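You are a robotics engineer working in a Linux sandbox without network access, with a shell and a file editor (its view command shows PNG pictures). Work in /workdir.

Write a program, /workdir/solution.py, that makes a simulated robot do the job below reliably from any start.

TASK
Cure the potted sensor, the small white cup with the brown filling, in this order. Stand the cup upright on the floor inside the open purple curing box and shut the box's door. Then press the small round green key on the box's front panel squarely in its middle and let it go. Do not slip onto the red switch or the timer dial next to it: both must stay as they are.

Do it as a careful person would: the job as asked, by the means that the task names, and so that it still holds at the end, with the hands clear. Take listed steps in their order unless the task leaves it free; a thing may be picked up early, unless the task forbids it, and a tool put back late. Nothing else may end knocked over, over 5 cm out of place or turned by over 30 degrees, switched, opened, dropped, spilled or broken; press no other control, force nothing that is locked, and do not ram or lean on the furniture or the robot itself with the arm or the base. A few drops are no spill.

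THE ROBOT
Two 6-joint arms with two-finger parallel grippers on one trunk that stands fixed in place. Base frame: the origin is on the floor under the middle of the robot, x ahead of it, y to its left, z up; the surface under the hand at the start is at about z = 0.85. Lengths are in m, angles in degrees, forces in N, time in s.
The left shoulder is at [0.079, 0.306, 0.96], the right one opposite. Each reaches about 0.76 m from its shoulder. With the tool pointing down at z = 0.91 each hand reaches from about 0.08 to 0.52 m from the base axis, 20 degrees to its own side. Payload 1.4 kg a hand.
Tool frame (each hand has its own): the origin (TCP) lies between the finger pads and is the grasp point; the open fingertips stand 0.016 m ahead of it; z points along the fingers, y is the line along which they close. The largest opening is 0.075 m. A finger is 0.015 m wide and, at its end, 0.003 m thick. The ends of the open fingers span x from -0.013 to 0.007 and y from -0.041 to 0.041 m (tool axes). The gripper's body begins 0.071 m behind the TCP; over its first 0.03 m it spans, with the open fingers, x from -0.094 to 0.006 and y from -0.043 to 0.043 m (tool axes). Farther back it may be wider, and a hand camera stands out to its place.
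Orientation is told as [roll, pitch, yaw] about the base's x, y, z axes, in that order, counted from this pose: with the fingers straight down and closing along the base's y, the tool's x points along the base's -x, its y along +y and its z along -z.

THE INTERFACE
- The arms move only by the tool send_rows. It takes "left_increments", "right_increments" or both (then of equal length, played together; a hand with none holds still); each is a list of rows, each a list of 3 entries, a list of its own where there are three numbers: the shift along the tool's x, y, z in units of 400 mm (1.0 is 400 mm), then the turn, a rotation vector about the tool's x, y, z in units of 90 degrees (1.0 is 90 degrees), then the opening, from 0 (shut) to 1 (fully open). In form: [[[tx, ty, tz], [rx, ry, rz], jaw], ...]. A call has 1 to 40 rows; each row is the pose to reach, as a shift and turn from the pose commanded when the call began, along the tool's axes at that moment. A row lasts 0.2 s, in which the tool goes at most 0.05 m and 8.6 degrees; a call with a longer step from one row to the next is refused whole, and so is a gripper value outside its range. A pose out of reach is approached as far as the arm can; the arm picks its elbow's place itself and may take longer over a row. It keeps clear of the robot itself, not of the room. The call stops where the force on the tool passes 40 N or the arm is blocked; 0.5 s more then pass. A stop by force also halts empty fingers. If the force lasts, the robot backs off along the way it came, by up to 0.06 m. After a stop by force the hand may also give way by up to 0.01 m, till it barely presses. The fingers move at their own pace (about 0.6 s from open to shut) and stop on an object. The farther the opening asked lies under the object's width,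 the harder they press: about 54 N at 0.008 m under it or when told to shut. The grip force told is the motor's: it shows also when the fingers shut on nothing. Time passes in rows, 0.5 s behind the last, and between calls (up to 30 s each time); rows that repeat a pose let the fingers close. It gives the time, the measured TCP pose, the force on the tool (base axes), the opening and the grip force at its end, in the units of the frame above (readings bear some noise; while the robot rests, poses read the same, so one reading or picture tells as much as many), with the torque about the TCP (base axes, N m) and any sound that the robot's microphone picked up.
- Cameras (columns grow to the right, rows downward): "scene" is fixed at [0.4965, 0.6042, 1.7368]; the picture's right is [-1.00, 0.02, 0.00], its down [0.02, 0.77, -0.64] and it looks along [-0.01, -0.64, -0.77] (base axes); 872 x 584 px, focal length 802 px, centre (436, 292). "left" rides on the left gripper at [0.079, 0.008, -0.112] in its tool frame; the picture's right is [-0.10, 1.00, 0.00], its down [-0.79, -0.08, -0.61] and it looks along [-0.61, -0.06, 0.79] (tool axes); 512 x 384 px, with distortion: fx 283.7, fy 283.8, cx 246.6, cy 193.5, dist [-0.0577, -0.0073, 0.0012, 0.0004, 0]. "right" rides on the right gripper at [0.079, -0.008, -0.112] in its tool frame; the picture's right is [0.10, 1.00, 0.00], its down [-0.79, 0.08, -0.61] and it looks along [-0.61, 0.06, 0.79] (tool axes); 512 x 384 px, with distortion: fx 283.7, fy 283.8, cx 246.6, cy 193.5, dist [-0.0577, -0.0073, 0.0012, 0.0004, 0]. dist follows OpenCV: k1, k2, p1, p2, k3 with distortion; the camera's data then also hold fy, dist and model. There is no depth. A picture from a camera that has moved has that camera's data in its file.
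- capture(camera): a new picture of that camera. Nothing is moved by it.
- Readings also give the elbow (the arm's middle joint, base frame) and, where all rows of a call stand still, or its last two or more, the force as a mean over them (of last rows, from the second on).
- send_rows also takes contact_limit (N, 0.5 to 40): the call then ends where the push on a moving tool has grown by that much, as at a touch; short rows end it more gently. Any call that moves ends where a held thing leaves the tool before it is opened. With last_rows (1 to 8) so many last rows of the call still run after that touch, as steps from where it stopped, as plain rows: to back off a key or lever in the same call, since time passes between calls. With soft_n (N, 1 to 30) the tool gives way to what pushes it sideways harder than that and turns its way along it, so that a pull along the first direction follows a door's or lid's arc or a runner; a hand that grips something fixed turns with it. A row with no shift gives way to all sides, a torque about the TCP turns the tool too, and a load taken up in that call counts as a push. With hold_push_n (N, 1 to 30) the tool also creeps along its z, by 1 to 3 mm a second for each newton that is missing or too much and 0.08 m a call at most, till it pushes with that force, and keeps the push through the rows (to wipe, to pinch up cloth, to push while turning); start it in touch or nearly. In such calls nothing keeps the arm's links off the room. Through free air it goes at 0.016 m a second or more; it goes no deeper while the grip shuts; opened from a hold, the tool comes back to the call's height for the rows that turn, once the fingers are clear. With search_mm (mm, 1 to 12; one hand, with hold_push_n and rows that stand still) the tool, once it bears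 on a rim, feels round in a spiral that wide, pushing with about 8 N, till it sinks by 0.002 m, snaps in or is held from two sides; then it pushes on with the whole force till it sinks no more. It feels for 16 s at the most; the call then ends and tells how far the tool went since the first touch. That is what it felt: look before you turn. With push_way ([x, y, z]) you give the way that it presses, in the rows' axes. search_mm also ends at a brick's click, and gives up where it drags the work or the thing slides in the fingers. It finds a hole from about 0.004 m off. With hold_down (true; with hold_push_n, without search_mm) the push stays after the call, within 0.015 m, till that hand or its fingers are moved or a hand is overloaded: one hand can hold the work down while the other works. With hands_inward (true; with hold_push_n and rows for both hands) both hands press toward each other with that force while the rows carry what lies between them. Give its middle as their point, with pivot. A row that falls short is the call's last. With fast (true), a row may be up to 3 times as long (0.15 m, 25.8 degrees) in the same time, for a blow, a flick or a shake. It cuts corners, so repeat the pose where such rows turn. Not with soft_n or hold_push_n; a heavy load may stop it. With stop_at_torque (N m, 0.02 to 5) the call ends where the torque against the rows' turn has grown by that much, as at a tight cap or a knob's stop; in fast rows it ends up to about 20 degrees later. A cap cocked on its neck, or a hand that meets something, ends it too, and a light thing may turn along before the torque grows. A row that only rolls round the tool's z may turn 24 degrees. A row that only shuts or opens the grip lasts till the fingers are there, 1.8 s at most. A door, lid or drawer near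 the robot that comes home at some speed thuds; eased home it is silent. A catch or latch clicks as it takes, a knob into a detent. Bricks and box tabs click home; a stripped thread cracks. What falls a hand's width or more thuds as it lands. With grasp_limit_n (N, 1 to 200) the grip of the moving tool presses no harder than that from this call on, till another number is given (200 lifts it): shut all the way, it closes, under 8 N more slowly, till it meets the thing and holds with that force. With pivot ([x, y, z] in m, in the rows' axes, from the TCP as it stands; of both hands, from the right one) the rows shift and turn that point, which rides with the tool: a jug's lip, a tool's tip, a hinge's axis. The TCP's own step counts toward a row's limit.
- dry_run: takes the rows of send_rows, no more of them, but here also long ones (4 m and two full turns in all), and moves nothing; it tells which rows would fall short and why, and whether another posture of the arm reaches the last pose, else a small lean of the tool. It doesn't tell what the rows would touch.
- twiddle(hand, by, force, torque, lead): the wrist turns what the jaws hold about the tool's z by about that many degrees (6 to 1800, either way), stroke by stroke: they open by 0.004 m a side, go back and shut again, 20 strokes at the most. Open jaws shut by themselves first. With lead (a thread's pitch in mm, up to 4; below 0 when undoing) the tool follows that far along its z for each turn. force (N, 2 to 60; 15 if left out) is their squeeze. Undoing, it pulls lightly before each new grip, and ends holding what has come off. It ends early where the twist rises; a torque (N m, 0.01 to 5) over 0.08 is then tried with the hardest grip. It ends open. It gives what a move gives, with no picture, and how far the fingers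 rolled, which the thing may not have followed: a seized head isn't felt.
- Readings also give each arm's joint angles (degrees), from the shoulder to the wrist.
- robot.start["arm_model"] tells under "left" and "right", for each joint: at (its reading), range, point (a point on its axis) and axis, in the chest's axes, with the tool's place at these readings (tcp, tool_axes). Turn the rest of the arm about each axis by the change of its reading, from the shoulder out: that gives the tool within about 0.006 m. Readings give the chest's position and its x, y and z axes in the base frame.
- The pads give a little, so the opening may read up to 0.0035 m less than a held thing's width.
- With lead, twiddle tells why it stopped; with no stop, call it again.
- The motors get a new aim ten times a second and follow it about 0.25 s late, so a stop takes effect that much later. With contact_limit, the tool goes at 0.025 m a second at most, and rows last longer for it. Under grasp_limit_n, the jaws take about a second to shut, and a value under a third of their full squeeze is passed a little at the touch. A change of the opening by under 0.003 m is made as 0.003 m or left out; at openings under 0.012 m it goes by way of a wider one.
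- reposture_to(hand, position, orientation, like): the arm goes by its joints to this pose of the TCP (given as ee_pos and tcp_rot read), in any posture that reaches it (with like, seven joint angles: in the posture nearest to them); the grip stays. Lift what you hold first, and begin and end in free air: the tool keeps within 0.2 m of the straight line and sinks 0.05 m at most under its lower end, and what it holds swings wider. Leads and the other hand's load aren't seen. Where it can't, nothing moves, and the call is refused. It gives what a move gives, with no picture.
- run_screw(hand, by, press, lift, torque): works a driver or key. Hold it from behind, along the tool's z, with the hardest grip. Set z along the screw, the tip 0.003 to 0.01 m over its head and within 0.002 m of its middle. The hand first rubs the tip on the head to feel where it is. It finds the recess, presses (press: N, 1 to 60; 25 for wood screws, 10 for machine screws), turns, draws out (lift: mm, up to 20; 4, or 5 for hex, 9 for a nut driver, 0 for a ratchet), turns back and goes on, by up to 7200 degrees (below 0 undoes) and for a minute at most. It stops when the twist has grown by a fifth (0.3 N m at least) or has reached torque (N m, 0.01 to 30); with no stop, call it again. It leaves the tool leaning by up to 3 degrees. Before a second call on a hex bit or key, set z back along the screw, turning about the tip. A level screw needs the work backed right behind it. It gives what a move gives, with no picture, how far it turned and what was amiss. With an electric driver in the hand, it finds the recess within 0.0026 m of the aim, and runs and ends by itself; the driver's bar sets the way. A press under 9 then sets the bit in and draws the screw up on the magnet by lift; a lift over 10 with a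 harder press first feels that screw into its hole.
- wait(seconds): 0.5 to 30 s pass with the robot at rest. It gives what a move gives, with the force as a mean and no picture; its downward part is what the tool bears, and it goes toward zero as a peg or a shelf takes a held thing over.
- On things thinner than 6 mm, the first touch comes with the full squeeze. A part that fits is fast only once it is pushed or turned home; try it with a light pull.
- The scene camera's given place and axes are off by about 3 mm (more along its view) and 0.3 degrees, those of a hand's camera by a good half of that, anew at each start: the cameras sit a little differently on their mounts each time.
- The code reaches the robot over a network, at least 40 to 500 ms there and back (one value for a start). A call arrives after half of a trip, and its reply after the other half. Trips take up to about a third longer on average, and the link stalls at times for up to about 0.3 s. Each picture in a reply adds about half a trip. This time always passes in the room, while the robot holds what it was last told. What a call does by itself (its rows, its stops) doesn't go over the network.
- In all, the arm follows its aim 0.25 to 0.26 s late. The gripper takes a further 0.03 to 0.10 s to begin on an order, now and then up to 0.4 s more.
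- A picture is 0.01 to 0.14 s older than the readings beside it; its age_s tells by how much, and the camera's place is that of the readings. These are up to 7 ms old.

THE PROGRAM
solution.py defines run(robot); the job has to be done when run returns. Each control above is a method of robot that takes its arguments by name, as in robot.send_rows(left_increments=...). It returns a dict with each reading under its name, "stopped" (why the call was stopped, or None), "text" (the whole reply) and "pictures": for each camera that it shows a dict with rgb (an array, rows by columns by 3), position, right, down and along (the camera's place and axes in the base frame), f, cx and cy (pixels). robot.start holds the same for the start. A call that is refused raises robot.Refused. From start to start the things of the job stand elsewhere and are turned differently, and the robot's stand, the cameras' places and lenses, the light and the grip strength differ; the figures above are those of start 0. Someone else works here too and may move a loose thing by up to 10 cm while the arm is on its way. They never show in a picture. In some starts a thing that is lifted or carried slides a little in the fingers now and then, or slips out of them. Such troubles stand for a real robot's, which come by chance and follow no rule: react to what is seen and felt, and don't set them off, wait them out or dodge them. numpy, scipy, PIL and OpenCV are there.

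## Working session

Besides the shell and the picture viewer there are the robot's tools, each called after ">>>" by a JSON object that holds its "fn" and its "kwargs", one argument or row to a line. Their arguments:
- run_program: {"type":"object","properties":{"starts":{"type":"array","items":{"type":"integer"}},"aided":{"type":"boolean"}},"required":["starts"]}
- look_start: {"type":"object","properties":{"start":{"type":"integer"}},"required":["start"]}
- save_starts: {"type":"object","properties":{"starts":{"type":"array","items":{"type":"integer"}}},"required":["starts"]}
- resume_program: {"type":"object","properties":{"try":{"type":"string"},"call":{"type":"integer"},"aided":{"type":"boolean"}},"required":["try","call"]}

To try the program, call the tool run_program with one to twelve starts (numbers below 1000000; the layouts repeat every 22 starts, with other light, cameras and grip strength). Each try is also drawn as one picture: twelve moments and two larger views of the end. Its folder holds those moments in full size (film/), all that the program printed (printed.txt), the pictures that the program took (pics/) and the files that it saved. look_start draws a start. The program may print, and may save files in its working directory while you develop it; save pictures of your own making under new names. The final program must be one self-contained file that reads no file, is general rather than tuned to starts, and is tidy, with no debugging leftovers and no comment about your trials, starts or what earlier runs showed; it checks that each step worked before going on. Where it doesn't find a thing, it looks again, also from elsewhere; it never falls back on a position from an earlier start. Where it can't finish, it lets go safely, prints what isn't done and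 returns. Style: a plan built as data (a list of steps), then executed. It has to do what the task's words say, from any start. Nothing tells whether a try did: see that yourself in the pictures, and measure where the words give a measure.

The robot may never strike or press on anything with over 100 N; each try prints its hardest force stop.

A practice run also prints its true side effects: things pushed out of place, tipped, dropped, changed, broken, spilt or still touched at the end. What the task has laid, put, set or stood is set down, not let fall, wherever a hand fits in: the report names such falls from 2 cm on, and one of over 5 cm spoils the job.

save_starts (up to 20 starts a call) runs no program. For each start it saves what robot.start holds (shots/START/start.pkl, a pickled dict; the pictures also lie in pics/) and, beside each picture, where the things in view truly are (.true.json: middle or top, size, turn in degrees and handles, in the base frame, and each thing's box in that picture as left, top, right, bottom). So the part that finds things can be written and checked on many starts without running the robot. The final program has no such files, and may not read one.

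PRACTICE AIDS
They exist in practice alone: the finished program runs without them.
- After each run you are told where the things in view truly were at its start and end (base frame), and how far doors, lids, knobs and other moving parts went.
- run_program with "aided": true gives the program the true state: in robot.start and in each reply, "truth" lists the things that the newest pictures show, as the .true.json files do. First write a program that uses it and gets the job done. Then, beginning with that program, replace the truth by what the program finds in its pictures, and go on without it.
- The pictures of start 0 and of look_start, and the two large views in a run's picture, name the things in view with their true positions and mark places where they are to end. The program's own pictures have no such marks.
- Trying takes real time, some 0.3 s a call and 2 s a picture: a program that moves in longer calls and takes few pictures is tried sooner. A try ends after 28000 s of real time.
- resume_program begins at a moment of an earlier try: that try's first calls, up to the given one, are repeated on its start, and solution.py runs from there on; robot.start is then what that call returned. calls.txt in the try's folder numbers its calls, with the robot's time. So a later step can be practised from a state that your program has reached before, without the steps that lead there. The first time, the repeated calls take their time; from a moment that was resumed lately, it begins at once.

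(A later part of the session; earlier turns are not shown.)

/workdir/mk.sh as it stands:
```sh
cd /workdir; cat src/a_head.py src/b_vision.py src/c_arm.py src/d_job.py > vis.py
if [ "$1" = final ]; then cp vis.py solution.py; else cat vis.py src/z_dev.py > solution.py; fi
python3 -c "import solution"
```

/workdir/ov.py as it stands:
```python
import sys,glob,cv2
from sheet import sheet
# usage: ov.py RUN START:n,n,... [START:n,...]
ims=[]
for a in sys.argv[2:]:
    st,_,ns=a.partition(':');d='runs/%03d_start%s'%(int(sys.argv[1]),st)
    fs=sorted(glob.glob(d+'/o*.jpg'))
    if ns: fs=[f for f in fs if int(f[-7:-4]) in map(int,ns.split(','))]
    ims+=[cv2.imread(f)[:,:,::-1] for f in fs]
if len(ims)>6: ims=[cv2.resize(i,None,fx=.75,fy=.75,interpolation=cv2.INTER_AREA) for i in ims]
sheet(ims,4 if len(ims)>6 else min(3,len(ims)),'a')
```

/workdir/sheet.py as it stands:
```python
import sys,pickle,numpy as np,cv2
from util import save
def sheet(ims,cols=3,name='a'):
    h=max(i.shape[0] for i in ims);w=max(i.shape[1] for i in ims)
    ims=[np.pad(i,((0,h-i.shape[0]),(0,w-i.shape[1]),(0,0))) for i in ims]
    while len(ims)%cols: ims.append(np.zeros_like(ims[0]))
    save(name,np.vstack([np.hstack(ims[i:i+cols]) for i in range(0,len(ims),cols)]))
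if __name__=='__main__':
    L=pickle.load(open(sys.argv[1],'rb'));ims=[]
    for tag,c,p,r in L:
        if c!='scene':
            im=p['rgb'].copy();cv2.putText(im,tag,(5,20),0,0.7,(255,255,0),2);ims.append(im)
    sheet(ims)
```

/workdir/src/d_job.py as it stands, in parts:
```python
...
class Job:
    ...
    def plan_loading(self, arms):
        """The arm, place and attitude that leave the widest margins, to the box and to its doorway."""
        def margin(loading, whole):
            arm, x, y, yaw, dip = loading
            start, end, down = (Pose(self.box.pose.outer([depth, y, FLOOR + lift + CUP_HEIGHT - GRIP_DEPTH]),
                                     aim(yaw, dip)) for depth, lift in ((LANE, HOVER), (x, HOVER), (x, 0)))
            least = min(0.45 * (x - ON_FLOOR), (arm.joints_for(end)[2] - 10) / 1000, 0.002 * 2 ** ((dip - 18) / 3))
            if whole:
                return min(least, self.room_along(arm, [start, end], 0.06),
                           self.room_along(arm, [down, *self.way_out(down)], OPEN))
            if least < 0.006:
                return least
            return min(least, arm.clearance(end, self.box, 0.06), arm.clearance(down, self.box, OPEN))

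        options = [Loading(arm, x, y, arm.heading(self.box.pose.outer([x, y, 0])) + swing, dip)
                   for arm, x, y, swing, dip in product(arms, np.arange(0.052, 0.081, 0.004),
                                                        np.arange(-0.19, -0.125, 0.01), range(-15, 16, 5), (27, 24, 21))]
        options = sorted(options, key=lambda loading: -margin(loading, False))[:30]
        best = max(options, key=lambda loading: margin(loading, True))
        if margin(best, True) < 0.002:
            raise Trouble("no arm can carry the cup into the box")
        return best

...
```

```bash
cd /workdir && cat util.py; cat t3.py; grep -h -A1 "^plan_loading" runs/009_*/log.txt runs/010_*/log.txt runs/011_*/log.txt | grep -- '->' | sort | uniq -c; for d in runs/009_* runs/010_* runs/011_*; do echo $d; grep -B7 "^set_down" $d/log.txt | tail -8 | grep -E "to \[|TRUE" | cut -c1-150; done
```

```text
import pickle,json,numpy as np,cv2
def load(i):
    s=pickle.load(open(f'/workdir/shots/{i}/start.pkl','rb'))
    T={}
    for c in ['scene','left','right']:
        for t in json.load(open(f'/workdir/shots/{i}/pics/000_{c}.true.json'))['things']: T.setdefault(t['name'],t)
    return s,T
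def boxframe(T):
    d=T['curing box door'];k=T['curing box start key']
    a=np.array(k['axis'],float);a/=np.linalg.norm(a)
    R=np.array([a,np.cross([0,0,1],a),[0,0,1]]).T
    return R,np.array(d['pivot'])
def proj(p,P):
    P=np.atleast_2d(P)-p['position']
    z=P@p['along']
    return np.stack([p['cx']+p['f']*(P@p['right'])/z,p['cy']+p['f']*(P@p['down'])/z],1)
def crop(im,x0,y0,x1,y1,k,grid=True,gain=1.0):
    c=cv2.resize(im[y0:y1,x0:x1],None,fx=k,fy=k,interpolation=cv2.INTER_CUBIC).astype(float)
    c=np.clip(255*(c/255)**(1/gain),0,255).astype(np.uint8).copy()
    if grid:
        for x in range((x0//20+1)*20,x1,20):
            cv2.line(c,(int((x-x0+.5)*k),0),(int((x-x0+.5)*k),8),(255,255,0),1);cv2.putText(c,str(x),(int((x-x0)*k)-10,20),0,0.35,(255,255,0),1)
        for y in range((y0//20+1)*20,y1,20):
            cv2.line(c,(0,int((y-y0+.5)*k)),(8,int((y-y0+.5)*k)),(255,255,0),1);cv2.putText(c,str(y),(10,int((y-y0)*k)+5),0,0.35,(255,255,0),1)
    return c
def save(n,im): cv2.imwrite('/workdir/v/'+n+'.png',im[:,:,::-1])
import time
from util import *
from vis import *
np.set_printoptions(precision=3,suppress=True,linewidth=150)
for i in (0,1,5,9):
    s,T=load(i);R,o=boxframe(T)
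    class Fake: start=s
    j=Job(Fake());j.box=Box(Pose(o,R),90.);t=time.time()
    j.loading=L=j.plan_loading(j.arms);print(i,L.arm.side,np.round(L[1:],3),time.time()-t)
    for x,z in ((LANE,.045),(.04,.08),(.07,.08)):
        p=j.box.pose.outer([x,L.y,z])
        print('   ',np.array([L.arm.clearance(Pose(p-b*level(L.yaw)+u*UP,aim(L.yaw,d)),j.box,OPEN) for b,u,d in SIGHTINGS]))
    p=j.box.pose.outer([.045,L.y,.08]);ax=aim(L.yaw,L.dip);print('  ready in box',np.array([L.arm.clearance(Pose(p-b*ax[:,2]+.03*UP,ax),j.box,OPEN) for b in (.045,.07,.1)]))
a=j.arms[0];print(a.joints_for(a.tucked(0,.32,1.15,56)))
      2    -> left [0.072, -0.18, -10.289, 27.0]
      3    -> left [0.072, -0.18, -9.925, 27.0]
      2    -> left [0.072, -0.18, -9.979, 27.0]
      1    -> right [0.056, -0.17, 9.488, 27.0]
      1    -> right [0.064, -0.16, 15.815, 24.0]
      1    -> right [0.064, -0.16, 15.815, 27.0]
      1    -> right [0.064, -0.17, 8.5, 27.0]
      1    -> right [0.064, -0.17, 8.617, 27.0]
      2    -> right [0.064, -0.17, 8.979, 27.0]
      1    -> right [0.064, -0.17, 9.034, 24.0]
      1    -> right [0.064, -0.17, 9.034, 27.0]
      1    -> right [0.064, -0.17, 9.219, 24.0]
      2    -> right [0.068, -0.15, -25.89, 27.0]
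      1    -> right [0.068, -0.16, 14.236, 27.0]
      1    -> right [0.068, -0.16, 9.121, 27.0]
      1    -> right [0.068, -0.16, 9.388, 27.0]
      1    -> right [0.068, -0.16, 9.998, 27.0]
      1    -> right [0.068, -0.17, 8.644, 27.0]
      2    -> right [0.068, -0.17, 9.086, 27.0]
      1    -> right [0.068, -0.17, 9.089, 27.0]
      2    -> right [0.072, -0.15, 15.572, 27.0]
      1    -> right [0.072, -0.16, 9.861, 27.0]
runs/009_start0
  l - 8 to [  73.1 -180.    85.9] err [-1.   0.  -1.3] 0.5 F [-14.    6.4  -0.9] o 57.8 bend 42 
     TRUE cup [  72.  -180.    92.5] tilt 3 door 90.0
runs/009_start1
  r - 1 to [  60.5 -170.3   91.9] err [-0.9 -0.7 -3.2] 0.3 F [8.2 4.  0.1] o 56.8 bend 33 
  r - 1 to [  60.5 -170.3   91.9] err [0.5 0.8 3.8] 0.3 F [-14.3  -8.4  -1.2] o 56.8 bend 31 
     TRUE cup [  64.  -168.    99.5] tilt 8 door 90.0
runs/009_start14
  l - 8 to [  69.8 -180.    87.9] err [-1.   0.5 -0.2] 0.3 F [-8.1  4.7 -0.7] o 58.2 bend 56 
     TRUE cup [  70.  -181.    93.5] tilt 6 door 90.0
runs/009_start15
  l - 8 to [  70.1 -178.    92.5] err [-0.9  2.3 -2.5] 0.6 F [-13.4   4.3  -0.9] o 58.6 bend 50 
  l - 1 to [  70.1 -178.    92.5] err [ 0.2 -1.6  0. ] 0.2 F [-0.5  1.   1.8] o 58.6 bend 49 
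     TRUE cup [  72.  -179.    94.5] tilt 10 door 90.0
runs/009_start3
  r - 13 to [ -88.4 -169.8   60.7] err [ 0.5 -1.3  1.2] 0.1 F [-0.4 -1.9 -0.4] o 58.0 bend 58 
     TRUE cup [ -82.  -172.    68.5] tilt 0 door 90.0
runs/009_start5
  r - 8 to [  67.6 -150.1   89.4] err [-0.9 -1.5 -1.7] 0.4 F [-12.3  -8.2  -1.6] o 57.8 bend 39 
     TRUE cup [  68.  -153.    94.5] tilt 7 door 90.0
runs/010_start10
  r - 7 to [  61.6 -170.7   83.1] err [-0.4  0.4 -1.7] 0.5 F [-13.3  -7.1  -1.6] o 56.4 bend 21 
     TRUE cup [  63.  -167.    91.5] tilt 4 door 90.0
runs/010_start2
  r - 7 to [  61.2 -170.7   91. ] err [-2.4 -1.2 -1.5] 0.7 F [-12.   -5.8  -1.7] o 58.7 bend 34 
  r - 1 to [  61.2 -170.7   91. ] err [ 0.4 -0.1 -2.7] 0.4 F [-16.3  -7.9  -2.5] o 58.7 bend 33 
     TRUE cup [  64.  -171.    92.5] tilt 8 door 90.0
runs/010_start3
  r - 1 to [  50.8 -169.9   89. ] err [-1.2  0.3 -3.6] 0.7 F [-8.8 -4.8 -2.2] o 58.4 bend 23 
  r - 1 to [  50.8 -169.9   89. ] err [-0.6 -1.3 -2.1] 0.4 F [ 3.6  2.5 -1. ] o 58.4 bend 24 
     TRUE cup [  51.  -174.    88.5] tilt 5 door 90.0
runs/010_start31
  r - 8 to [  63.6 -151.1   89.8] err [-2.   0.  -3.6] 0.7 F [-7.8  1.  -0.6] o 58.3 bend 57 
  r - 1 to [  63.6 -151.1   89.8] err [ 0.9 -0.1  0.1] 0.2 F [-11.6   1.5  -1. ] o 58.3 bend 56 
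     TRUE cup [  67.2 -149.2   92.5] tilt 8 door 90.0
runs/010_start4
  r - 8 to [  65.9 -160.4   83.9] err [-0.7 -1.8 -0.2] 0.3 F [-12.5  -5.9  -1.7] o 57.0 bend 25 
     TRUE cup [  66.  -161.    94.5] tilt 4 door 90.0
runs/010_start7
runs/011_start11
  r - 8 to [  61.6 -170.1   86.6] err [-1.1  2.2  0.9] 0.3 F [-5.7 -3.4 -0.3] o 57.8 bend 26 
     TRUE cup [  60.  -169.    94.5] tilt 7 door 90.0
runs/011_start16
  r - 8 to [  72.2 -160.3   85.4] err [-0.9  0.6 -1.8] 0.2 F [-15.1  -6.9  -2.4] o 56.7 bend 23 
     TRUE cup [  64.  -161.    80.5] tilt 1 door 90.0
runs/011_start3
  r - 7 to [  56.7 -170.1   86.9] err [-4.9 -1.7 -8.6] 1.7 F [-13.3  -6.1  -1.9] o 58.0 bend 24 
  r - 1 to [  56.7 -170.1   86.9] err [ 0.1  0.1 -1.7] 0.2 F [-0.1  0.5 -0.3] o 58.0 bend 23 
     TRUE cup [  59.  -173.    90.5] tilt 7 door 90.0
runs/011_start7
  r - 1 to [  63.  -161.7   85.3] err [0.3 0.  7.1] 0.5 F [ 6.8  3.4 -0.1] o 56.9 bend 16 
  r - 1 to [  63.  -161.7   85.3] err [-0.3  0.   0.3] 0.3 F [-14.7  -7.3  -1.8] o 56.9 bend 17 
     TRUE cup [  64.  -162.    94.5] tilt 4 door 90.0
```

```bash
cd /workdir && python3 ov.py 11 16:19,20,21 11:$(grep -B3 "^set_down" runs/011_start11/log.txt | grep "fit" | tail -1 | awk '{print $2}'); cat t12.py; ls runs/011_start16 runs/011_start16/film
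```

```text
from rep import *
import sys
for d,r,a,v,box,cup in views(*[int(x) if x.isdigit() else x for x in sys.argv[1:]]):
    if r['side']!='right' or box.door<80: continue
    ol=BoxOutline(box,a.tool.p);f=ol.fit(v,[.012]*3+[4]*3+[2],(8,5,3,2,2),(55,[-5,0,5],[.94,1,1.06]))
    if f.count<80: print(r['n'],'none');continue
    C=box.pose.times(f.found.pose.inverse());t=C.times(a.tool);H=turn('z',a.joints[0])
    print(r['n'],'H' if a.held else '-',np.round(a.joints),'true-read',(t.p-a.read.p)@H*1e3,spin_of(t.R@a.read.R.T)@H)
runs/011_start16:
calls.txt
film
film.png
log.txt
moves.pkl
o001.jpg
o002.jpg
o006.jpg
o007.jpg
o008.jpg
o009.jpg
o011.jpg
o012.jpg
o013.jpg
o014.jpg
o015.jpg
o016.jpg
o017.jpg
o018.jpg
o019.jpg
o020.jpg
o021.jpg
o022.jpg
o023.jpg
o025.jpg
o026.jpg
o027.jpg
o028.jpg
o029.jpg
pics
printed.txt
solution.py
views.pkl

runs/011_start16/film:
00_0s.png
01_14s.png
02_24s.png
03_33s.png
04_39s.png
05_58s.png
06_69s.png
07_87s.png
08_102s.png
09_117s.png
10_131s.png
11_142s.png
```

View /workdir/v/a.png

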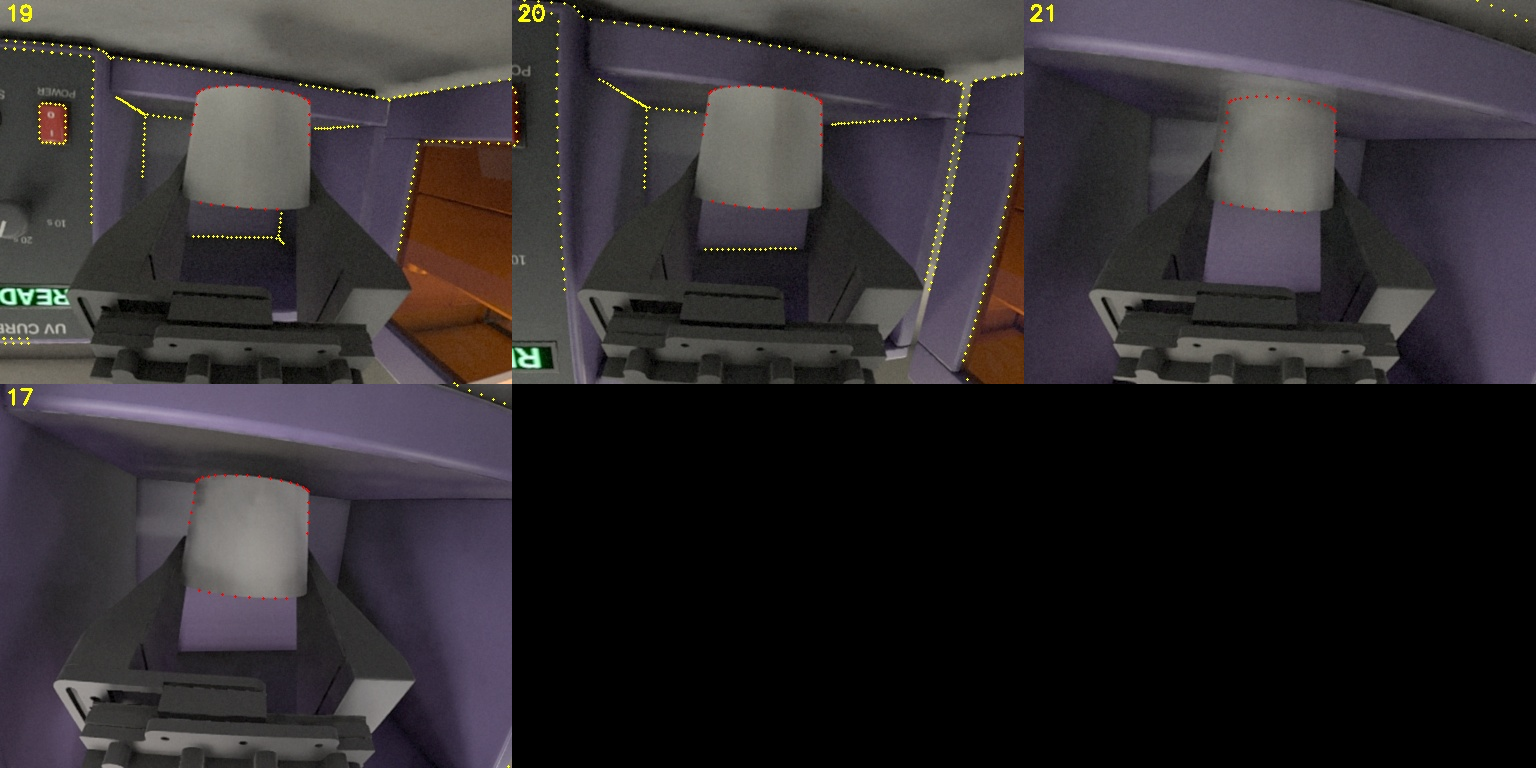

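```bash
cd /workdir && sed -i 's/np.arange(0.052, 0.081, 0.004)/np.arange(0.052, 0.069, 0.004)/' src/d_job.py && sh mk.sh && python3 t3.py
```

```text
0 left [  0.068  -0.18  -19.754  27.   ] 0.610177755355835
    [0.073 0.054 0.042 0.045 0.062 0.078]
    [-1.     0.051  0.041  0.031  0.029  0.018]
    [-1.    -1.     0.041  0.029  0.029  0.017]
  ready in box [0.002 0.02  0.042]
1 right [ 0.068 -0.15  20.107 27.   ] 0.7279052734375
    [0.078 0.078 0.078 0.078 0.078 0.078]
    [-1.    -1.     0.078  0.078  0.078  0.078]
    [-1.    -1.     0.049  0.078  0.078  0.078]
  ready in box [0.002 0.019 0.03 ]
5 right [ 0.068 -0.15  15.674 27.   ] 0.7924885749816895
    [0.078 0.078 0.078 0.078 0.078 0.078]
    [-1.    -1.     0.078  0.078  0.078  0.078]
    [-1.    -1.     0.058  0.078  0.078  0.078]
  ready in box [0.005 0.024 0.038]
9 right [  0.068  -0.15  -25.872  27.   ] 0.5994255542755127
    [0.078 0.078 0.078 0.078 0.078 0.078]
    [-1.     0.039  0.078  0.078  0.078  0.078]
    [-1.    -1.     0.051  0.078  0.078  0.078]
  ready in box [0.002 0.02  0.031]
[ 0.    90.059 53.55  92.509  0.     0.   ]
```

>>> {"fn": "run_program", "kwargs": {
  "starts": [6,18,20,40,41,42,43,44,45,46],
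  "aided": true
}}

```text
start 6: the program ran to its end; ended at 95 s after 87 calls; force stops 0; side effects: none; picture: runs/012_start6/film.png
truly, at the start (base frame, m): potted sensor cup middle [0.59, -0.399, 0.873], turned -118.0 degrees; curing box floor top [0.76, 0.018, 0.885], turned -90.0 degrees; curing box door middle [0.504, 0.143, 0.976], turned to 90.0 degrees (shut 0.0, open 110.0); curing box start key middle [0.63, -0.177, 0.912], slid to -0.0 (shut 0.0, open 0.003); curing box power switch middle [0.628, -0.13, 0.912], turned to 7.0 degrees (shut -7.0, open 7.0); curing box timer dial middle [0.619, -0.155, 0.978], turned to 20.0 degrees (shut -70.0, open 70.0); loaded board middle [0.48, 0.27, 0.851], turned -90.0 degrees; reflow oven start key middle [0.568, 0.43, 1.03], slid to -0.0 (shut 0.0, open 0.003); reflow oven profile dial middle [0.557, 0.51, 1.015], turned to -70.0 degrees (shut -70.0, open 70.0); vacuum chamber pump switch middle [0.586, -0.725, 0.91], turned to -7.0 degrees (shut -7.0, open 7.0); reflow oven drawer middle [0.621, 0.56, 0.909], slid to 0.0 (shut 0.0, open 0.23); lacquered board middle [0.47, -0.2, 0.856], turned -90.0 degrees; power boards drawer middle [0.638, -0.68, 0.665], slid to 0.0 (shut 0.0, open 0.425); vacuum chamber lid middle [0.718, -0.57, 0.97], turned to -0.0 degrees (shut 0.0, open 100.0)
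truly, at the end (base frame, m): potted sensor cup middle [0.689, -0.407, 0.873], turned -115.0 degrees; curing box floor top [0.76, 0.018, 0.885], turned -90.0 degrees; curing box door middle [0.504, 0.143, 0.976], turned to 90.0 degrees (shut 0.0, open 110.0); curing box start key middle [0.63, -0.177, 0.912], slid to -0.0 (shut 0.0, open 0.003); curing box power switch middle [0.628, -0.13, 0.912], turned to 7.0 degrees (shut -7.0, open 7.0); curing box timer dial middle [0.619, -0.155, 0.978], turned to 20.0 degrees (shut -70.0, open 70.0); reflow oven profile dial middle [0.557, 0.51, 1.015], turned to -70.0 degrees (shut -70.0, open 70.0); reflow oven start key middle [0.568, 0.43, 1.03], slid to -0.0 (shut 0.0, open 0.003); loaded board middle [0.48, 0.27, 0.851], turned -90.0 degrees; lacquered board middle [0.47, -0.2, 0.856], turned -90.0 degrees; reflow oven power switch middle [0.566, 0.725, 1.03], turned to -7.0 degrees (shut -7.0, open 7.0); reflow oven drawer middle [0.621, 0.56, 0.909], slid to 0.0 (shut 0.0, open 0.23)
truly, parts that move: curing box door turns from 0 (shut) to 110 (open) degrees: 90 at the start, 90 to 90 on the way, 90 at the end; curing box start key slides from 0 (shut) to 3 (open) mm: -0 at the start, -0 to -0 on the way, -0 at the end; curing box power switch turns from -7 (shut) to 7 (open) degrees: 7 at the start, 7 to 7 on the way, 7 at the end; curing box timer dial turns from -70 (shut) to 70 (open) degrees: 20 at the start, 20 to 20 on the way, 20 at the end; reflow oven start key slides from 0 (shut) to 3 (open) mm: -0 at the start, -0 to -0 on the way, -0 at the end; reflow oven profile dial turns from -70 (shut) to 70 (open) degrees: -70 at the start, -70 to -70 on the way, -70 at the end; vacuum chamber pump switch turns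 from -7 (shut) to 7 (open) degrees: -7 at the start, -7 to -7 on the way, -7 at the end; reflow oven drawer slides from 0 (shut) to 230 (open) mm: 0 at the start, 0 to 0 on the way, 0 at the end
Trouble: the cup is not in the hand
Trouble: the cup stands where no hand fits round it
Trouble: the cup stands where no hand fits round it
Trouble: the cup stands where no hand fits round it
Trouble: the cup stands where no hand fits round it
Trouble: the cup stands where no hand fits round it
Trouble: the cup stands where no hand fits round it
Trouble: the cup stands where no hand fits round it
Trouble: the cup stands where no hand fits round it
Trouble: the cup stands where no hand fits round it
Trouble: the cup stands where no hand fits round it
Trouble: the cup stands where no hand fits round it
Trouble: the cup stands where no hand fits round it
Trouble: the cup stands where no hand fits round it
Trouble: the cup stands where no hand fits round it
Trouble: the cup stands where no hand fits round it
Trouble: the cup stands where no hand fits round it
Trouble: the cup stands where no hand fits round it
Trouble: the cup stands where no hand fits round it
Trouble: the cup stands where no hand fits round it
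Trouble: the cup stands where no hand fits round it
Trouble: the cup stands where no hand fits round it
Trouble: the cup stands where no hand fits round it
Trouble: the cup stands where no hand fits round it
Trouble: the cup stands where no hand fits round it
Trouble: the cup stands where no hand fits round it
Trouble: the cup stands where no hand fits round it
Trouble: the cup stands where no hand fits round it
Trouble: the cup stands where no hand fits round it
Not done: see where the cup stands; bring the cup in front of the box; stand the cup in the box; have the cup well clear of the doorway; shut the door; press the start key; take the hands away

start 18: the program ran to its end; ended at 168 s after 98 calls; force stops 0; side effects: none; picture: runs/012_start18/film.png
truly, at the start (base frame, m): potted sensor cup middle [0.587, -0.26, 0.873], turned 103.0 degrees; curing box floor top [0.76, 0.018, 0.885], turned -90.0 degrees; curing box door middle [0.504, 0.143, 0.976], turned to 90.0 degrees (shut 0.0, open 110.0); curing box start key middle [0.63, -0.177, 0.912], slid to -0.0 (shut 0.0, open 0.003); curing box power switch middle [0.628, -0.13, 0.912], turned to 7.0 degrees (shut -7.0, open 7.0); curing box timer dial middle [0.619, -0.155, 0.978], turned to 20.0 degrees (shut -70.0, open 70.0); loaded board middle [0.48, 0.27, 0.851], turned -90.0 degrees; lacquered board middle [0.47, -0.2, 0.856], turned -90.0 degrees; reflow oven drawer middle [0.621, 0.56, 0.909], slid to 0.0 (shut 0.0, open 0.23); vacuum chamber lid middle [0.718, -0.57, 0.97], turned to -0.0 degrees (shut 0.0, open 100.0)
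truly, at the end (base frame, m): curing box door middle [0.639, 0.022, 0.976], turned to 0.0 degrees (shut 0.0, open 110.0); curing box start key middle [0.63, -0.177, 0.912], slid to -0.0 (shut 0.0, open 0.003); curing box power switch middle [0.628, -0.13, 0.912], turned to 7.0 degrees (shut -7.0, open 7.0); curing box timer dial middle [0.619, -0.155, 0.978], turned to 20.0 degrees (shut -70.0, open 70.0); lacquered board middle [0.47, -0.2, 0.856], turned -90.0 degrees
truly, parts that move: curing box door turns from 0 (shut) to 110 (open) degrees: 90 at the start, 0 to 90 on the way, 0 at the end; curing box start key slides from 0 (shut) to 3 (open) mm: -0 at the start, -0 to 3 on the way, -0 at the end; curing box power switch turns from -7 (shut) to 7 (open) degrees: 7 at the start, 7 to 7 on the way, 7 at the end; curing box timer dial turns from -70 (shut) to 70 (open) degrees: 20 at the start, 20 to 20 on the way, 20 at the end; reflow oven drawer slides from 0 (shut) to 230 (open) mm: 0 at the start, 0 to 0 on the way, 0 at the end; vacuum chamber lid turns from 0 (shut) to 100 (open) degrees: -0 at the start, -0 to -0 on the way, -0 at the end; reflow oven start key slides from 0 (shut) to 3 (open) mm: -0 at the start, -0 to -0 on the way, -0 at the end; reflow oven profile dial turns from -70 (shut) to 70 (open) degrees: -70 at the start, -70 to -70 on the way, -70 at the end
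The cup is in the shut box, and the start key was pressed.

start 20: the program ran to its end; ended at 165 s after 93 calls; force stops 0; side effects: none; picture: runs/012_start20/film.png
truly, at the start (base frame, m): potted sensor cup middle [0.528, -0.384, 0.873], turned -93.0 degrees; curing box door middle [0.504, 0.143, 0.976], turned to 90.0 degrees (shut 0.0, open 110.0); curing box start key middle [0.63, -0.177, 0.912], slid to -0.0 (shut 0.0, open 0.003); curing box power switch middle [0.628, -0.13, 0.912], turned to 7.0 degrees (shut -7.0, open 7.0); curing box timer dial middle [0.619, -0.155, 0.978], turned to 20.0 degrees (shut -70.0, open 70.0); loaded board middle [0.48, 0.27, 0.851], turned -90.0 degrees; reflow oven profile dial middle [0.557, 0.51, 1.015], turned to -70.0 degrees (shut -70.0, open 70.0); vacuum chamber pump switch middle [0.586, -0.725, 0.91], turned to -7.0 degrees (shut -7.0, open 7.0); reflow oven drawer middle [0.621, 0.56, 0.909], slid to 0.0 (shut 0.0, open 0.23); lacquered board middle [0.47, -0.2, 0.856], turned -90.0 degrees; power boards drawer middle [0.638, -0.68, 0.665], slid to 0.0 (shut 0.0, open 0.425); vacuum chamber lid middle [0.718, -0.57, 0.97], turned to -0.0 degrees (shut 0.0, open 100.0)
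truly, at the end (base frame, m): curing box door middle [0.639, 0.022, 0.976], turned to 0.0 degrees (shut 0.0, open 110.0); curing box start key middle [0.63, -0.177, 0.912], slid to -0.0 (shut 0.0, open 0.003); curing box power switch middle [0.628, -0.13, 0.912], turned to 7.0 degrees (shut -7.0, open 7.0); curing box timer dial middle [0.619, -0.155, 0.978], turned to 20.0 degrees (shut -70.0, open 70.0); reflow oven profile dial middle [0.557, 0.51, 1.015], turned to -70.0 degrees (shut -70.0, open 70.0); loaded board middle [0.48, 0.27, 0.851], turned -90.0 degrees; lacquered board middle [0.47, -0.2, 0.856], turned -90.0 degrees; reflow oven drawer middle [0.621, 0.56, 0.909], slid to 0.0 (shut 0.0, open 0.23)
truly, parts that move: curing box door turns from 0 (shut) to 110 (open) degrees: 90 at the start, 0 to 90 on the way, 0 at the end; curing box start key slides from 0 (shut) to 3 (open) mm: -0 at the start, -0 to 3 on the way, -0 at the end; curing box power switch turns from -7 (shut) to 7 (open) degrees: 7 at the start, 7 to 7 on the way, 7 at the end; curing box timer dial turns from -70 (shut) to 70 (open) degrees: 20 at the start, 20 to 20 on the way, 20 at the end; reflow oven profile dial turns from -70 (shut) to 70 (open) degrees: -70 at the start, -70 to -70 on the way, -70 at the end; vacuum chamber pump switch turns from -7 (shut) to 7 (open) degrees: -7 at the start, -7 to -7 on the way, -7 at the end; reflow oven drawer slides from 0 (shut) to 230 (open) mm: 0 at the start, 0 to 0 on the way, 0 at the end; power boards drawer slides from 0 (shut) to 425 (open) mm: 0 at the start, 0 to 0 on the way, 0 at the end
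The cup is in the shut box, and the start key was pressed.

start 40: the program ran to its end; ended at 176 s after 95 calls; force stops 0; side effects: none; picture: runs/012_start40/film.png
truly, at the start (base frame, m): potted sensor cup middle [0.587, -0.26, 0.873], turned 103.0 degrees; curing box floor top [0.76, 0.018, 0.885], turned -90.0 degrees; curing box door middle [0.504, 0.143, 0.976], turned to 90.0 degrees (shut 0.0, open 110.0); curing box start key middle [0.63, -0.177, 0.912], slid to -0.0 (shut 0.0, open 0.003); curing box power switch middle [0.628, -0.13, 0.912], turned to 7.0 degrees (shut -7.0, open 7.0); curing box timer dial middle [0.619, -0.155, 0.978], turned to 20.0 degrees (shut -70.0, open 70.0); loaded board middle [0.48, 0.27, 0.851], turned -90.0 degrees; lacquered board middle [0.47, -0.2, 0.856], turned -90.0 degrees; reflow oven start key middle [0.568, 0.43, 1.03], slid to -0.0 (shut 0.0, open 0.003); reflow oven profile dial middle [0.557, 0.51, 1.015], turned to -70.0 degrees (shut -70.0, open 70.0); reflow oven drawer middle [0.621, 0.56, 0.909], slid to 0.0 (shut 0.0, open 0.23); vacuum chamber lid middle [0.718, -0.57, 0.97], turned to -0.0 degrees (shut 0.0, open 100.0)
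truly, at the end (base frame, m): curing box door middle [0.639, 0.022, 0.976], turned to 0.0 degrees (shut 0.0, open 110.0); curing box start key middle [0.63, -0.177, 0.912], slid to -0.0 (shut 0.0, open 0.003); curing box power switch middle [0.628, -0.13, 0.912], turned to 7.0 degrees (shut -7.0, open 7.0); curing box timer dial middle [0.619, -0.155, 0.978], turned to 20.0 degrees (shut -70.0, open 70.0); reflow oven profile dial middle [0.557, 0.51, 1.015], turned to -70.0 degrees (shut -70.0, open 70.0); reflow oven start key middle [0.568, 0.43, 1.03], slid to -0.0 (shut 0.0, open 0.003); loaded board middle [0.48, 0.27, 0.851], turned -90.0 degrees; lacquered board middle [0.47, -0.2, 0.856], turned -90.0 degrees; reflow oven drawer middle [0.621, 0.56, 0.909], slid to 0.0 (shut 0.0, open 0.23)
truly, parts that move: curing box door turns from 0 (shut) to 110 (open) degrees: 90 at the start, 0 to 90 on the way, 0 at the end; curing box start key slides from 0 (shut) to 3 (open) mm: -0 at the start, -0 to 3 on the way, -0 at the end; curing box power switch turns from -7 (shut) to 7 (open) degrees: 7 at the start, 7 to 7 on the way, 7 at the end; curing box timer dial turns from -70 (shut) to 70 (open) degrees: 20 at the start, 20 to 20 on the way, 20 at the end; reflow oven start key slides from 0 (shut) to 3 (open) mm: -0 at the start, -0 to -0 on the way, -0 at the end; reflow oven profile dial turns from -70 (shut) to 70 (open) degrees: -70 at the start, -70 to -70 on the way, -70 at the end; reflow oven drawer slides from 0 (shut) to 230 (open) mm: 0 at the start, 0 to 0 on the way, 0 at the end; vacuum chamber lid turns from 0 (shut) to 100 (open) degrees: -0 at the start, -0 to -0 on the way, -0 at the end
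The cup is in the shut box, and the start key was pressed.

start 41: the program ran to its end; ended at 194 s after 105 calls; force stops 0; side effects: none; picture: runs/012_start41/film.png
truly, at the start (base frame, m): potted sensor cup middle [0.597, -0.263, 0.873], turned 174.0 degrees; curing box floor top [0.76, 0.018, 0.885], turned -90.0 degrees; curing box door middle [0.504, 0.143, 0.976], turned to 90.0 degrees (shut 0.0, open 110.0); curing box start key middle [0.63, -0.177, 0.912], slid to -0.0 (shut 0.0, open 0.003); curing box power switch middle [0.628, -0.13, 0.912], turned to 7.0 degrees (shut -7.0, open 7.0); curing box timer dial middle [0.619, -0.155, 0.978], turned to 20.0 degrees (shut -70.0, open 70.0); loaded board middle [0.48, 0.27, 0.851], turned -90.0 degrees; lacquered board middle [0.47, -0.2, 0.856], turned -90.0 degrees; reflow oven start key middle [0.568, 0.43, 1.03], slid to -0.0 (shut 0.0, open 0.003); reflow oven profile dial middle [0.557, 0.51, 1.015], turned to -70.0 degrees (shut -70.0, open 70.0); reflow oven drawer middle [0.621, 0.56, 0.909], slid to 0.0 (shut 0.0, open 0.23); vacuum chamber lid middle [0.718, -0.57, 0.97], turned to -0.0 degrees (shut 0.0, open 100.0)
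truly, at the end (base frame, m): curing box door middle [0.639, 0.022, 0.976], turned to 0.0 degrees (shut 0.0, open 110.0); curing box start key middle [0.63, -0.177, 0.912], slid to -0.0 (shut 0.0, open 0.003); curing box power switch middle [0.628, -0.13, 0.912], turned to 7.0 degrees (shut -7.0, open 7.0); curing box timer dial middle [0.619, -0.155, 0.978], turned to 20.0 degrees (shut -70.0, open 70.0); reflow oven profile dial middle [0.557, 0.51, 1.015], turned to -70.0 degrees (shut -70.0, open 70.0); reflow oven start key middle [0.568, 0.43, 1.03], slid to -0.0 (shut 0.0, open 0.003); loaded board middle [0.48, 0.27, 0.851], turned -90.0 degrees; lacquered board middle [0.47, -0.2, 0.856], turned -90.0 degrees; reflow oven drawer middle [0.621, 0.56, 0.909], slid to 0.0 (shut 0.0, open 0.23)
truly, parts that move: curing box door turns from 0 (shut) to 110 (open) degrees: 90 at the start, 0 to 90 on the way, 0 at the end; curing box start key slides from 0 (shut) to 3 (open) mm: -0 at the start, -0 to 3 on the way, -0 at the end; curing box power switch turns from -7 (shut) to 7 (open) degrees: 7 at the start, 7 to 7 on the way, 7 at the end; curing box timer dial turns from -70 (shut) to 70 (open) degrees: 20 at the start, 20 to 20 on the way, 20 at the end; reflow oven start key slides from 0 (shut) to 3 (open) mm: -0 at the start, -0 to -0 on the way, -0 at the end; reflow oven profile dial turns from -70 (shut) to 70 (open) degrees: -70 at the start, -70 to -70 on the way, -70 at the end; reflow oven drawer slides from 0 (shut) to 230 (open) mm: 0 at the start, 0 to 0 on the way, 0 at the end; vacuum chamber lid turns from 0 (shut) to 100 (open) degrees: -0 at the start, -0 to -0 on the way, -0 at the end
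Trouble: the cup is not in the hand
The cup is in the shut box, and the start key was pressed.

start 42: the program ran to its end; ended at 192 s after 92 calls; force stops 0; side effects: none; picture: runs/012_start42/film.png
truly, at the start (base frame, m): potted sensor cup middle [0.528, -0.384, 0.873], turned -93.0 degrees; curing box door middle [0.504, 0.143, 0.976], turned to 90.0 degrees (shut 0.0, open 110.0); curing box start key middle [0.63, -0.177, 0.912], slid to -0.0 (shut 0.0, open 0.003); curing box power switch middle [0.628, -0.13, 0.912], turned to 7.0 degrees (shut -7.0, open 7.0); curing box timer dial middle [0.619, -0.155, 0.978], turned to 20.0 degrees (shut -70.0, open 70.0); loaded board middle [0.48, 0.27, 0.851], turned -90.0 degrees; vacuum chamber pump switch middle [0.586, -0.725, 0.91], turned to -7.0 degrees (shut -7.0, open 7.0); reflow oven drawer middle [0.621, 0.56, 0.909], slid to 0.0 (shut 0.0, open 0.23); lacquered board middle [0.47, -0.2, 0.856], turned -90.0 degrees; power boards drawer middle [0.638, -0.68, 0.665], slid to 0.0 (shut 0.0, open 0.425); vacuum chamber lid middle [0.718, -0.57, 0.97], turned to -0.0 degrees (shut 0.0, open 100.0)
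truly, at the end (base frame, m): curing box door middle [0.639, 0.022, 0.976], turned to 0.0 degrees (shut 0.0, open 110.0); curing box start key middle [0.63, -0.177, 0.912], slid to -0.0 (shut 0.0, open 0.003); curing box power switch middle [0.628, -0.13, 0.912], turned to 7.0 degrees (shut -7.0, open 7.0); curing box timer dial middle [0.619, -0.155, 0.978], turned to 20.0 degrees (shut -70.0, open 70.0); lacquered board middle [0.47, -0.2, 0.856], turned -90.0 degrees
truly, parts that move: curing box door turns from 0 (shut) to 110 (open) degrees: 90 at the start, -0 to 90 on the way, 0 at the end; curing box start key slides from 0 (shut) to 3 (open) mm: -0 at the start, -0 to 3 on the way, -0 at the end; curing box power switch turns from -7 (shut) to 7 (open) degrees: 7 at the start, 7 to 7 on the way, 7 at the end; curing box timer dial turns from -70 (shut) to 70 (open) degrees: 20 at the start, 20 to 20 on the way, 20 at the end; vacuum chamber pump switch turns from -7 (shut) to 7 (open) degrees: -7 at the start, -7 to -7 on the way, -7 at the end; reflow oven drawer slides from 0 (shut) to 230 (open) mm: 0 at the start, 0 to 0 on the way, 0 at the end; power boards drawer slides from 0 (shut) to 425 (open) mm: 0 at the start, 0 to 0 on the way, 0 at the end; vacuum chamber lid turns from 0 (shut) to 100 (open) degrees: -0 at the start, -0 to -0 on the way, -0 at the end
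The cup is in the shut box, and the start key was pressed.

start 43: the program ran to its end; ended at 182 s after 85 calls; force stops 0; side effects: none; picture: runs/012_start43/film.png
truly, at the start (base frame, m): potted sensor cup middle [0.381, -0.26, 0.873], turned -64.0 degrees; curing box floor top [0.71, 0.068, 0.885], turned -90.0 degrees; curing box door middle [0.454, 0.193, 0.976], turned to 90.0 degrees (shut 0.0, open 110.0); curing box start key middle [0.58, -0.127, 0.912], slid to -0.0 (shut 0.0, open 0.003); curing box power switch middle [0.578, -0.08, 0.912], turned to 7.0 degrees (shut -7.0, open 7.0); curing box timer dial middle [0.569, -0.105, 0.978], turned to 20.0 degrees (shut -70.0, open 70.0); loaded board middle [0.43, 0.32, 0.851], turned -90.0 degrees; lacquered board middle [0.42, -0.15, 0.856], turned -90.0 degrees; reflow oven drawer middle [0.571, 0.61, 0.909], slid to 0.0 (shut 0.0, open 0.23); vacuum chamber lid middle [0.668, -0.52, 0.97], turned to -0.0 degrees (shut 0.0, open 100.0); vacuum chamber pump switch middle [0.536, -0.675, 0.91], turned to -7.0 degrees (shut -7.0, open 7.0); reflow oven middle [0.7, 0.61, 0.99], turned -90.0 degrees
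truly, at the end (base frame, m): curing box door middle [0.589, 0.072, 0.976], turned to 0.0 degrees (shut 0.0, open 110.0); curing box start key middle [0.58, -0.127, 0.912], slid to -0.0 (shut 0.0, open 0.003); curing box power switch middle [0.578, -0.08, 0.912], turned to 7.0 degrees (shut -7.0, open 7.0); curing box timer dial middle [0.569, -0.105, 0.978], turned to 20.0 degrees (shut -70.0, open 70.0); loaded board middle [0.43, 0.32, 0.851], turned -90.0 degrees; lacquered board middle [0.42, -0.15, 0.856], turned -90.0 degrees; vacuum chamber pump switch middle [0.536, -0.675, 0.91], turned to -7.0 degrees (shut -7.0, open 7.0); reflow oven drawer middle [0.571, 0.61, 0.909], slid to 0.0 (shut 0.0, open 0.23)
truly, parts that move: curing box door turns from 0 (shut) to 110 (open) degrees: 90 at the start, 0 to 90 on the way, 0 at the end; curing box start key slides from 0 (shut) to 3 (open) mm: -0 at the start, -0 to 3 on the way, -0 at the end; curing box power switch turns from -7 (shut) to 7 (open) degrees: 7 at the start, 7 to 7 on the way, 7 at the end; curing box timer dial turns from -70 (shut) to 70 (open) degrees: 20 at the start, 20 to 20 on the way, 20 at the end; reflow oven drawer slides from 0 (shut) to 230 (open) mm: 0 at the start, 0 to 0 on the way, 0 at the end; vacuum chamber lid turns from 0 (shut) to 100 (open) degrees: -0 at the start, -0 to -0 on the way, -0 at the end; vacuum chamber pump switch turns from -7 (shut) to 7 (open) degrees: -7 at the start, -7 to -7 on the way, -7 at the end
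The cup is in the shut box, and the start key was pressed.

start 44: the program ran to its end; ended at 279 s after 143 calls; force stops 0; side effects: none; picture: runs/012_start44/film.png
truly, at the start (base frame, m): potted sensor cup middle [0.587, -0.198, 0.873], turned 60.0 degrees; curing box floor top [0.76, 0.118, 0.885], turned -90.0 degrees; curing box door middle [0.504, 0.243, 0.976], turned to 90.0 degrees (shut 0.0, open 110.0); curing box start key middle [0.63, -0.077, 0.912], slid to -0.0 (shut 0.0, open 0.003); curing box power switch middle [0.628, -0.03, 0.912], turned to 7.0 degrees (shut -7.0, open 7.0); curing box timer dial middle [0.619, -0.055, 0.978], turned to 20.0 degrees (shut -70.0, open 70.0); loaded board middle [0.48, 0.37, 0.851], turned -90.0 degrees; lacquered board middle [0.47, -0.1, 0.856], turned -90.0 degrees; reflow oven start key middle [0.568, 0.53, 1.03], slid to -0.0 (shut 0.0, open 0.003); reflow oven profile dial middle [0.557, 0.61, 1.015], turned to -70.0 degrees (shut -70.0, open 70.0); reflow oven drawer middle [0.621, 0.66, 0.909], slid to 0.0 (shut 0.0, open 0.23); vacuum chamber lid middle [0.718, -0.47, 0.97], turned to -0.0 degrees (shut 0.0, open 100.0); vacuum chamber pump switch middle [0.586, -0.625, 0.91], turned to -7.0 degrees (shut -7.0, open 7.0); power boards drawer middle [0.638, -0.58, 0.665], slid to 0.0 (shut 0.0, open 0.425)
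truly, at the end (base frame, m): curing box door middle [0.639, 0.122, 0.976], turned to 0.0 degrees (shut 0.0, open 110.0); curing box start key middle [0.63, -0.077, 0.912], slid to -0.0 (shut 0.0, open 0.003); curing box power switch middle [0.628, -0.03, 0.912], turned to 7.0 degrees (shut -7.0, open 7.0); curing box timer dial middle [0.619, -0.055, 0.978], turned to 20.0 degrees (shut -70.0, open 70.0); loaded board middle [0.48, 0.37, 0.851], turned -90.0 degrees; reflow oven start key middle [0.568, 0.53, 1.03], slid to -0.0 (shut 0.0, open 0.003); reflow oven profile dial middle [0.557, 0.61, 1.015], turned to -70.0 degrees (shut -70.0, open 70.0); vacuum chamber pump switch middle [0.586, -0.625, 0.91], turned to -7.0 degrees (shut -7.0, open 7.0)
truly, parts that move: curing box door turns from 0 (shut) to 110 (open) degrees: 90 at the start, -0 to 90 on the way, 0 at the end; curing box start key slides from 0 (shut) to 3 (open) mm: -0 at the start, -0 to 3 on the way, -0 at the end; curing box power switch turns from -7 (shut) to 7 (open) degrees: 7 at the start, 7 to 7 on the way, 7 at the end; curing box timer dial turns from -70 (shut) to 70 (open) degrees: 20 at the start, 20 to 20 on the way, 20 at the end; reflow oven start key slides from 0 (shut) to 3 (open) mm: -0 at the start, -0 to -0 on the way, -0 at the end; reflow oven profile dial turns from -70 (shut) to 70 (open) degrees: -70 at the start, -70 to -70 on the way, -70 at the end; reflow oven drawer slides from 0 (shut) to 230 (open) mm: 0 at the start, 0 to 0 on the way, 0 at the end; vacuum chamber lid turns from 0 (shut) to 100 (open) degrees: -0 at the start, -0 to -0 on the way, -0 at the end
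Trouble: the cup is not in front of the hand
The cup is in the shut box, and the start key was pressed.

start 45: the program ran to its end; ended at 210 s after 96 calls; force stops 0; side effects: none; picture: runs/012_start45/film.png
truly, at the start (base frame, m): potted sensor cup middle [0.477, -0.394, 0.873], turned 9.0 degrees; curing box door middle [0.504, 0.143, 0.976], turned to 90.0 degrees (shut 0.0, open 110.0); curing box start key middle [0.63, -0.177, 0.912], slid to -0.0 (shut 0.0, open 0.003); curing box power switch middle [0.628, -0.13, 0.912], turned to 7.0 degrees (shut -7.0, open 7.0); curing box timer dial middle [0.619, -0.155, 0.978], turned to 20.0 degrees (shut -70.0, open 70.0); loaded board middle [0.48, 0.27, 0.851], turned -90.0 degrees; reflow oven start key middle [0.568, 0.43, 1.03], slid to -0.0 (shut 0.0, open 0.003); vacuum chamber pump switch middle [0.586, -0.725, 0.91], turned to -7.0 degrees (shut -7.0, open 7.0); reflow oven drawer middle [0.621, 0.56, 0.909], slid to 0.0 (shut 0.0, open 0.23); lacquered board middle [0.47, -0.2, 0.856], turned -90.0 degrees; power boards drawer middle [0.638, -0.68, 0.665], slid to 0.0 (shut 0.0, open 0.425); vacuum chamber lid middle [0.718, -0.57, 0.97], turned to -0.0 degrees (shut 0.0, open 100.0)
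truly, at the end (base frame, m): curing box door middle [0.639, 0.022, 0.976], turned to 0.0 degrees (shut 0.0, open 110.0); curing box start key middle [0.63, -0.177, 0.912], slid to -0.0 (shut 0.0, open 0.003); curing box timer dial middle [0.619, -0.155, 0.978], turned to 20.0 degrees (shut -70.0, open 70.0); reflow oven start key middle [0.568, 0.43, 1.03], slid to -0.0 (shut 0.0, open 0.003); loaded board middle [0.48, 0.27, 0.851], turned -90.0 degrees; lacquered board middle [0.47, -0.2, 0.856], turned -90.0 degrees; reflow oven drawer middle [0.621, 0.56, 0.909], slid to 0.0 (shut 0.0, open 0.23)
truly, parts that move: curing box door turns from 0 (shut) to 110 (open) degrees: 90 at the start, 0 to 90 on the way, 0 at the end; curing box start key slides from 0 (shut) to 3 (open) mm: -0 at the start, -0 to 3 on the way, -0 at the end; curing box power switch turns from -7 (shut) to 7 (open) degrees: 7 at the start, 7 to 7 on the way, 7 at the end; curing box timer dial turns from -70 (shut) to 70 (open) degrees: 20 at the start, 20 to 20 on the way, 20 at the end; reflow oven start key slides from 0 (shut) to 3 (open) mm: -0 at the start, -0 to -0 on the way, -0 at the end; vacuum chamber pump switch turns from -7 (shut) to 7 (open) degrees: -7 at the start, -7 to -7 on the way, -7 at the end; reflow oven drawer slides from 0 (shut) to 230 (open) mm: 0 at the start, 0 to 0 on the way, 0 at the end; power boards drawer slides from 0 (shut) to 425 (open) mm: 0 at the start, 0 to 0 on the way, 0 at the end
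The cup is in the shut box, and the start key was pressed.

start 46: the program ran to its end; ended at 189 s after 103 calls; force stops 0; side effects: none; picture: runs/012_start46/film.png
truly, at the start (base frame, m): potted sensor cup middle [0.477, -0.367, 0.873], turned 116.0 degrees; curing box floor top [0.76, 0.018, 0.885], turned -90.0 degrees; curing box door middle [0.504, 0.143, 0.976], turned to 90.0 degrees (shut 0.0, open 110.0); curing box start key middle [0.63, -0.177, 0.912], slid to -0.0 (shut 0.0, open 0.003); curing box power switch middle [0.628, -0.13, 0.912], turned to 7.0 degrees (shut -7.0, open 7.0); curing box timer dial middle [0.619, -0.155, 0.978], turned to 20.0 degrees (shut -70.0, open 70.0); loaded board middle [0.48, 0.27, 0.851], turned -90.0 degrees; reflow oven profile dial middle [0.557, 0.51, 1.015], turned to -70.0 degrees (shut -70.0, open 70.0); vacuum chamber pump switch middle [0.586, -0.725, 0.91], turned to -7.0 degrees (shut -7.0, open 7.0); reflow oven drawer middle [0.621, 0.56, 0.909], slid to 0.0 (shut 0.0, open 0.23); lacquered board middle [0.47, -0.2, 0.856], turned -90.0 degrees; power boards drawer middle [0.638, -0.68, 0.665], slid to 0.0 (shut 0.0, open 0.425); vacuum chamber lid middle [0.718, -0.57, 0.97], turned to -0.0 degrees (shut 0.0, open 100.0)
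truly, at the end (base frame, m): curing box door middle [0.639, 0.022, 0.976], turned to 0.0 degrees (shut 0.0, open 110.0); curing box start key middle [0.63, -0.177, 0.912], slid to -0.0 (shut 0.0, open 0.003); curing box power switch middle [0.628, -0.13, 0.912], turned to 7.0 degrees (shut -7.0, open 7.0); curing box timer dial middle [0.619, -0.155, 0.978], turned to 20.0 degrees (shut -70.0, open 70.0); reflow oven profile dial middle [0.557, 0.51, 1.015], turned to -70.0 degrees (shut -70.0, open 70.0); reflow oven start key middle [0.568, 0.43, 1.03], slid to -0.0 (shut 0.0, open 0.003); loaded board middle [0.48, 0.27, 0.851], turned -90.0 degrees; lacquered board middle [0.47, -0.2, 0.856], turned -90.0 degrees
truly, parts that move: curing box door turns from 0 (shut) to 110 (open) degrees: 90 at the start, -0 to 90 on the way, 0 at the end; curing box start key slides from 0 (shut) to 3 (open) mm: -0 at the start, -0 to 3 on the way, -0 at the end; curing box power switch turns from -7 (shut) to 7 (open) degrees: 7 at the start, 7 to 7 on the way, 7 at the end; curing box timer dial turns from -70 (shut) to 70 (open) degrees: 20 at the start, 20 to 20 on the way, 20 at the end; reflow oven profile dial turns from -70 (shut) to 70 (open) degrees: -70 at the start, -70 to -70 on the way, -70 at the end; vacuum chamber pump switch turns from -7 (shut) to 7 (open) degrees: -7 at the start, -7 to -7 on the way, -7 at the end; reflow oven drawer slides from 0 (shut) to 230 (open) mm: 0 at the start, 0 to 0 on the way, 0 at the end; power boards drawer slides from 0 (shut) to 425 (open) mm: 0 at the start, 0 to 0 on the way, 0 at the end
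The cup is in the shut box, and the start key was pressed.
```

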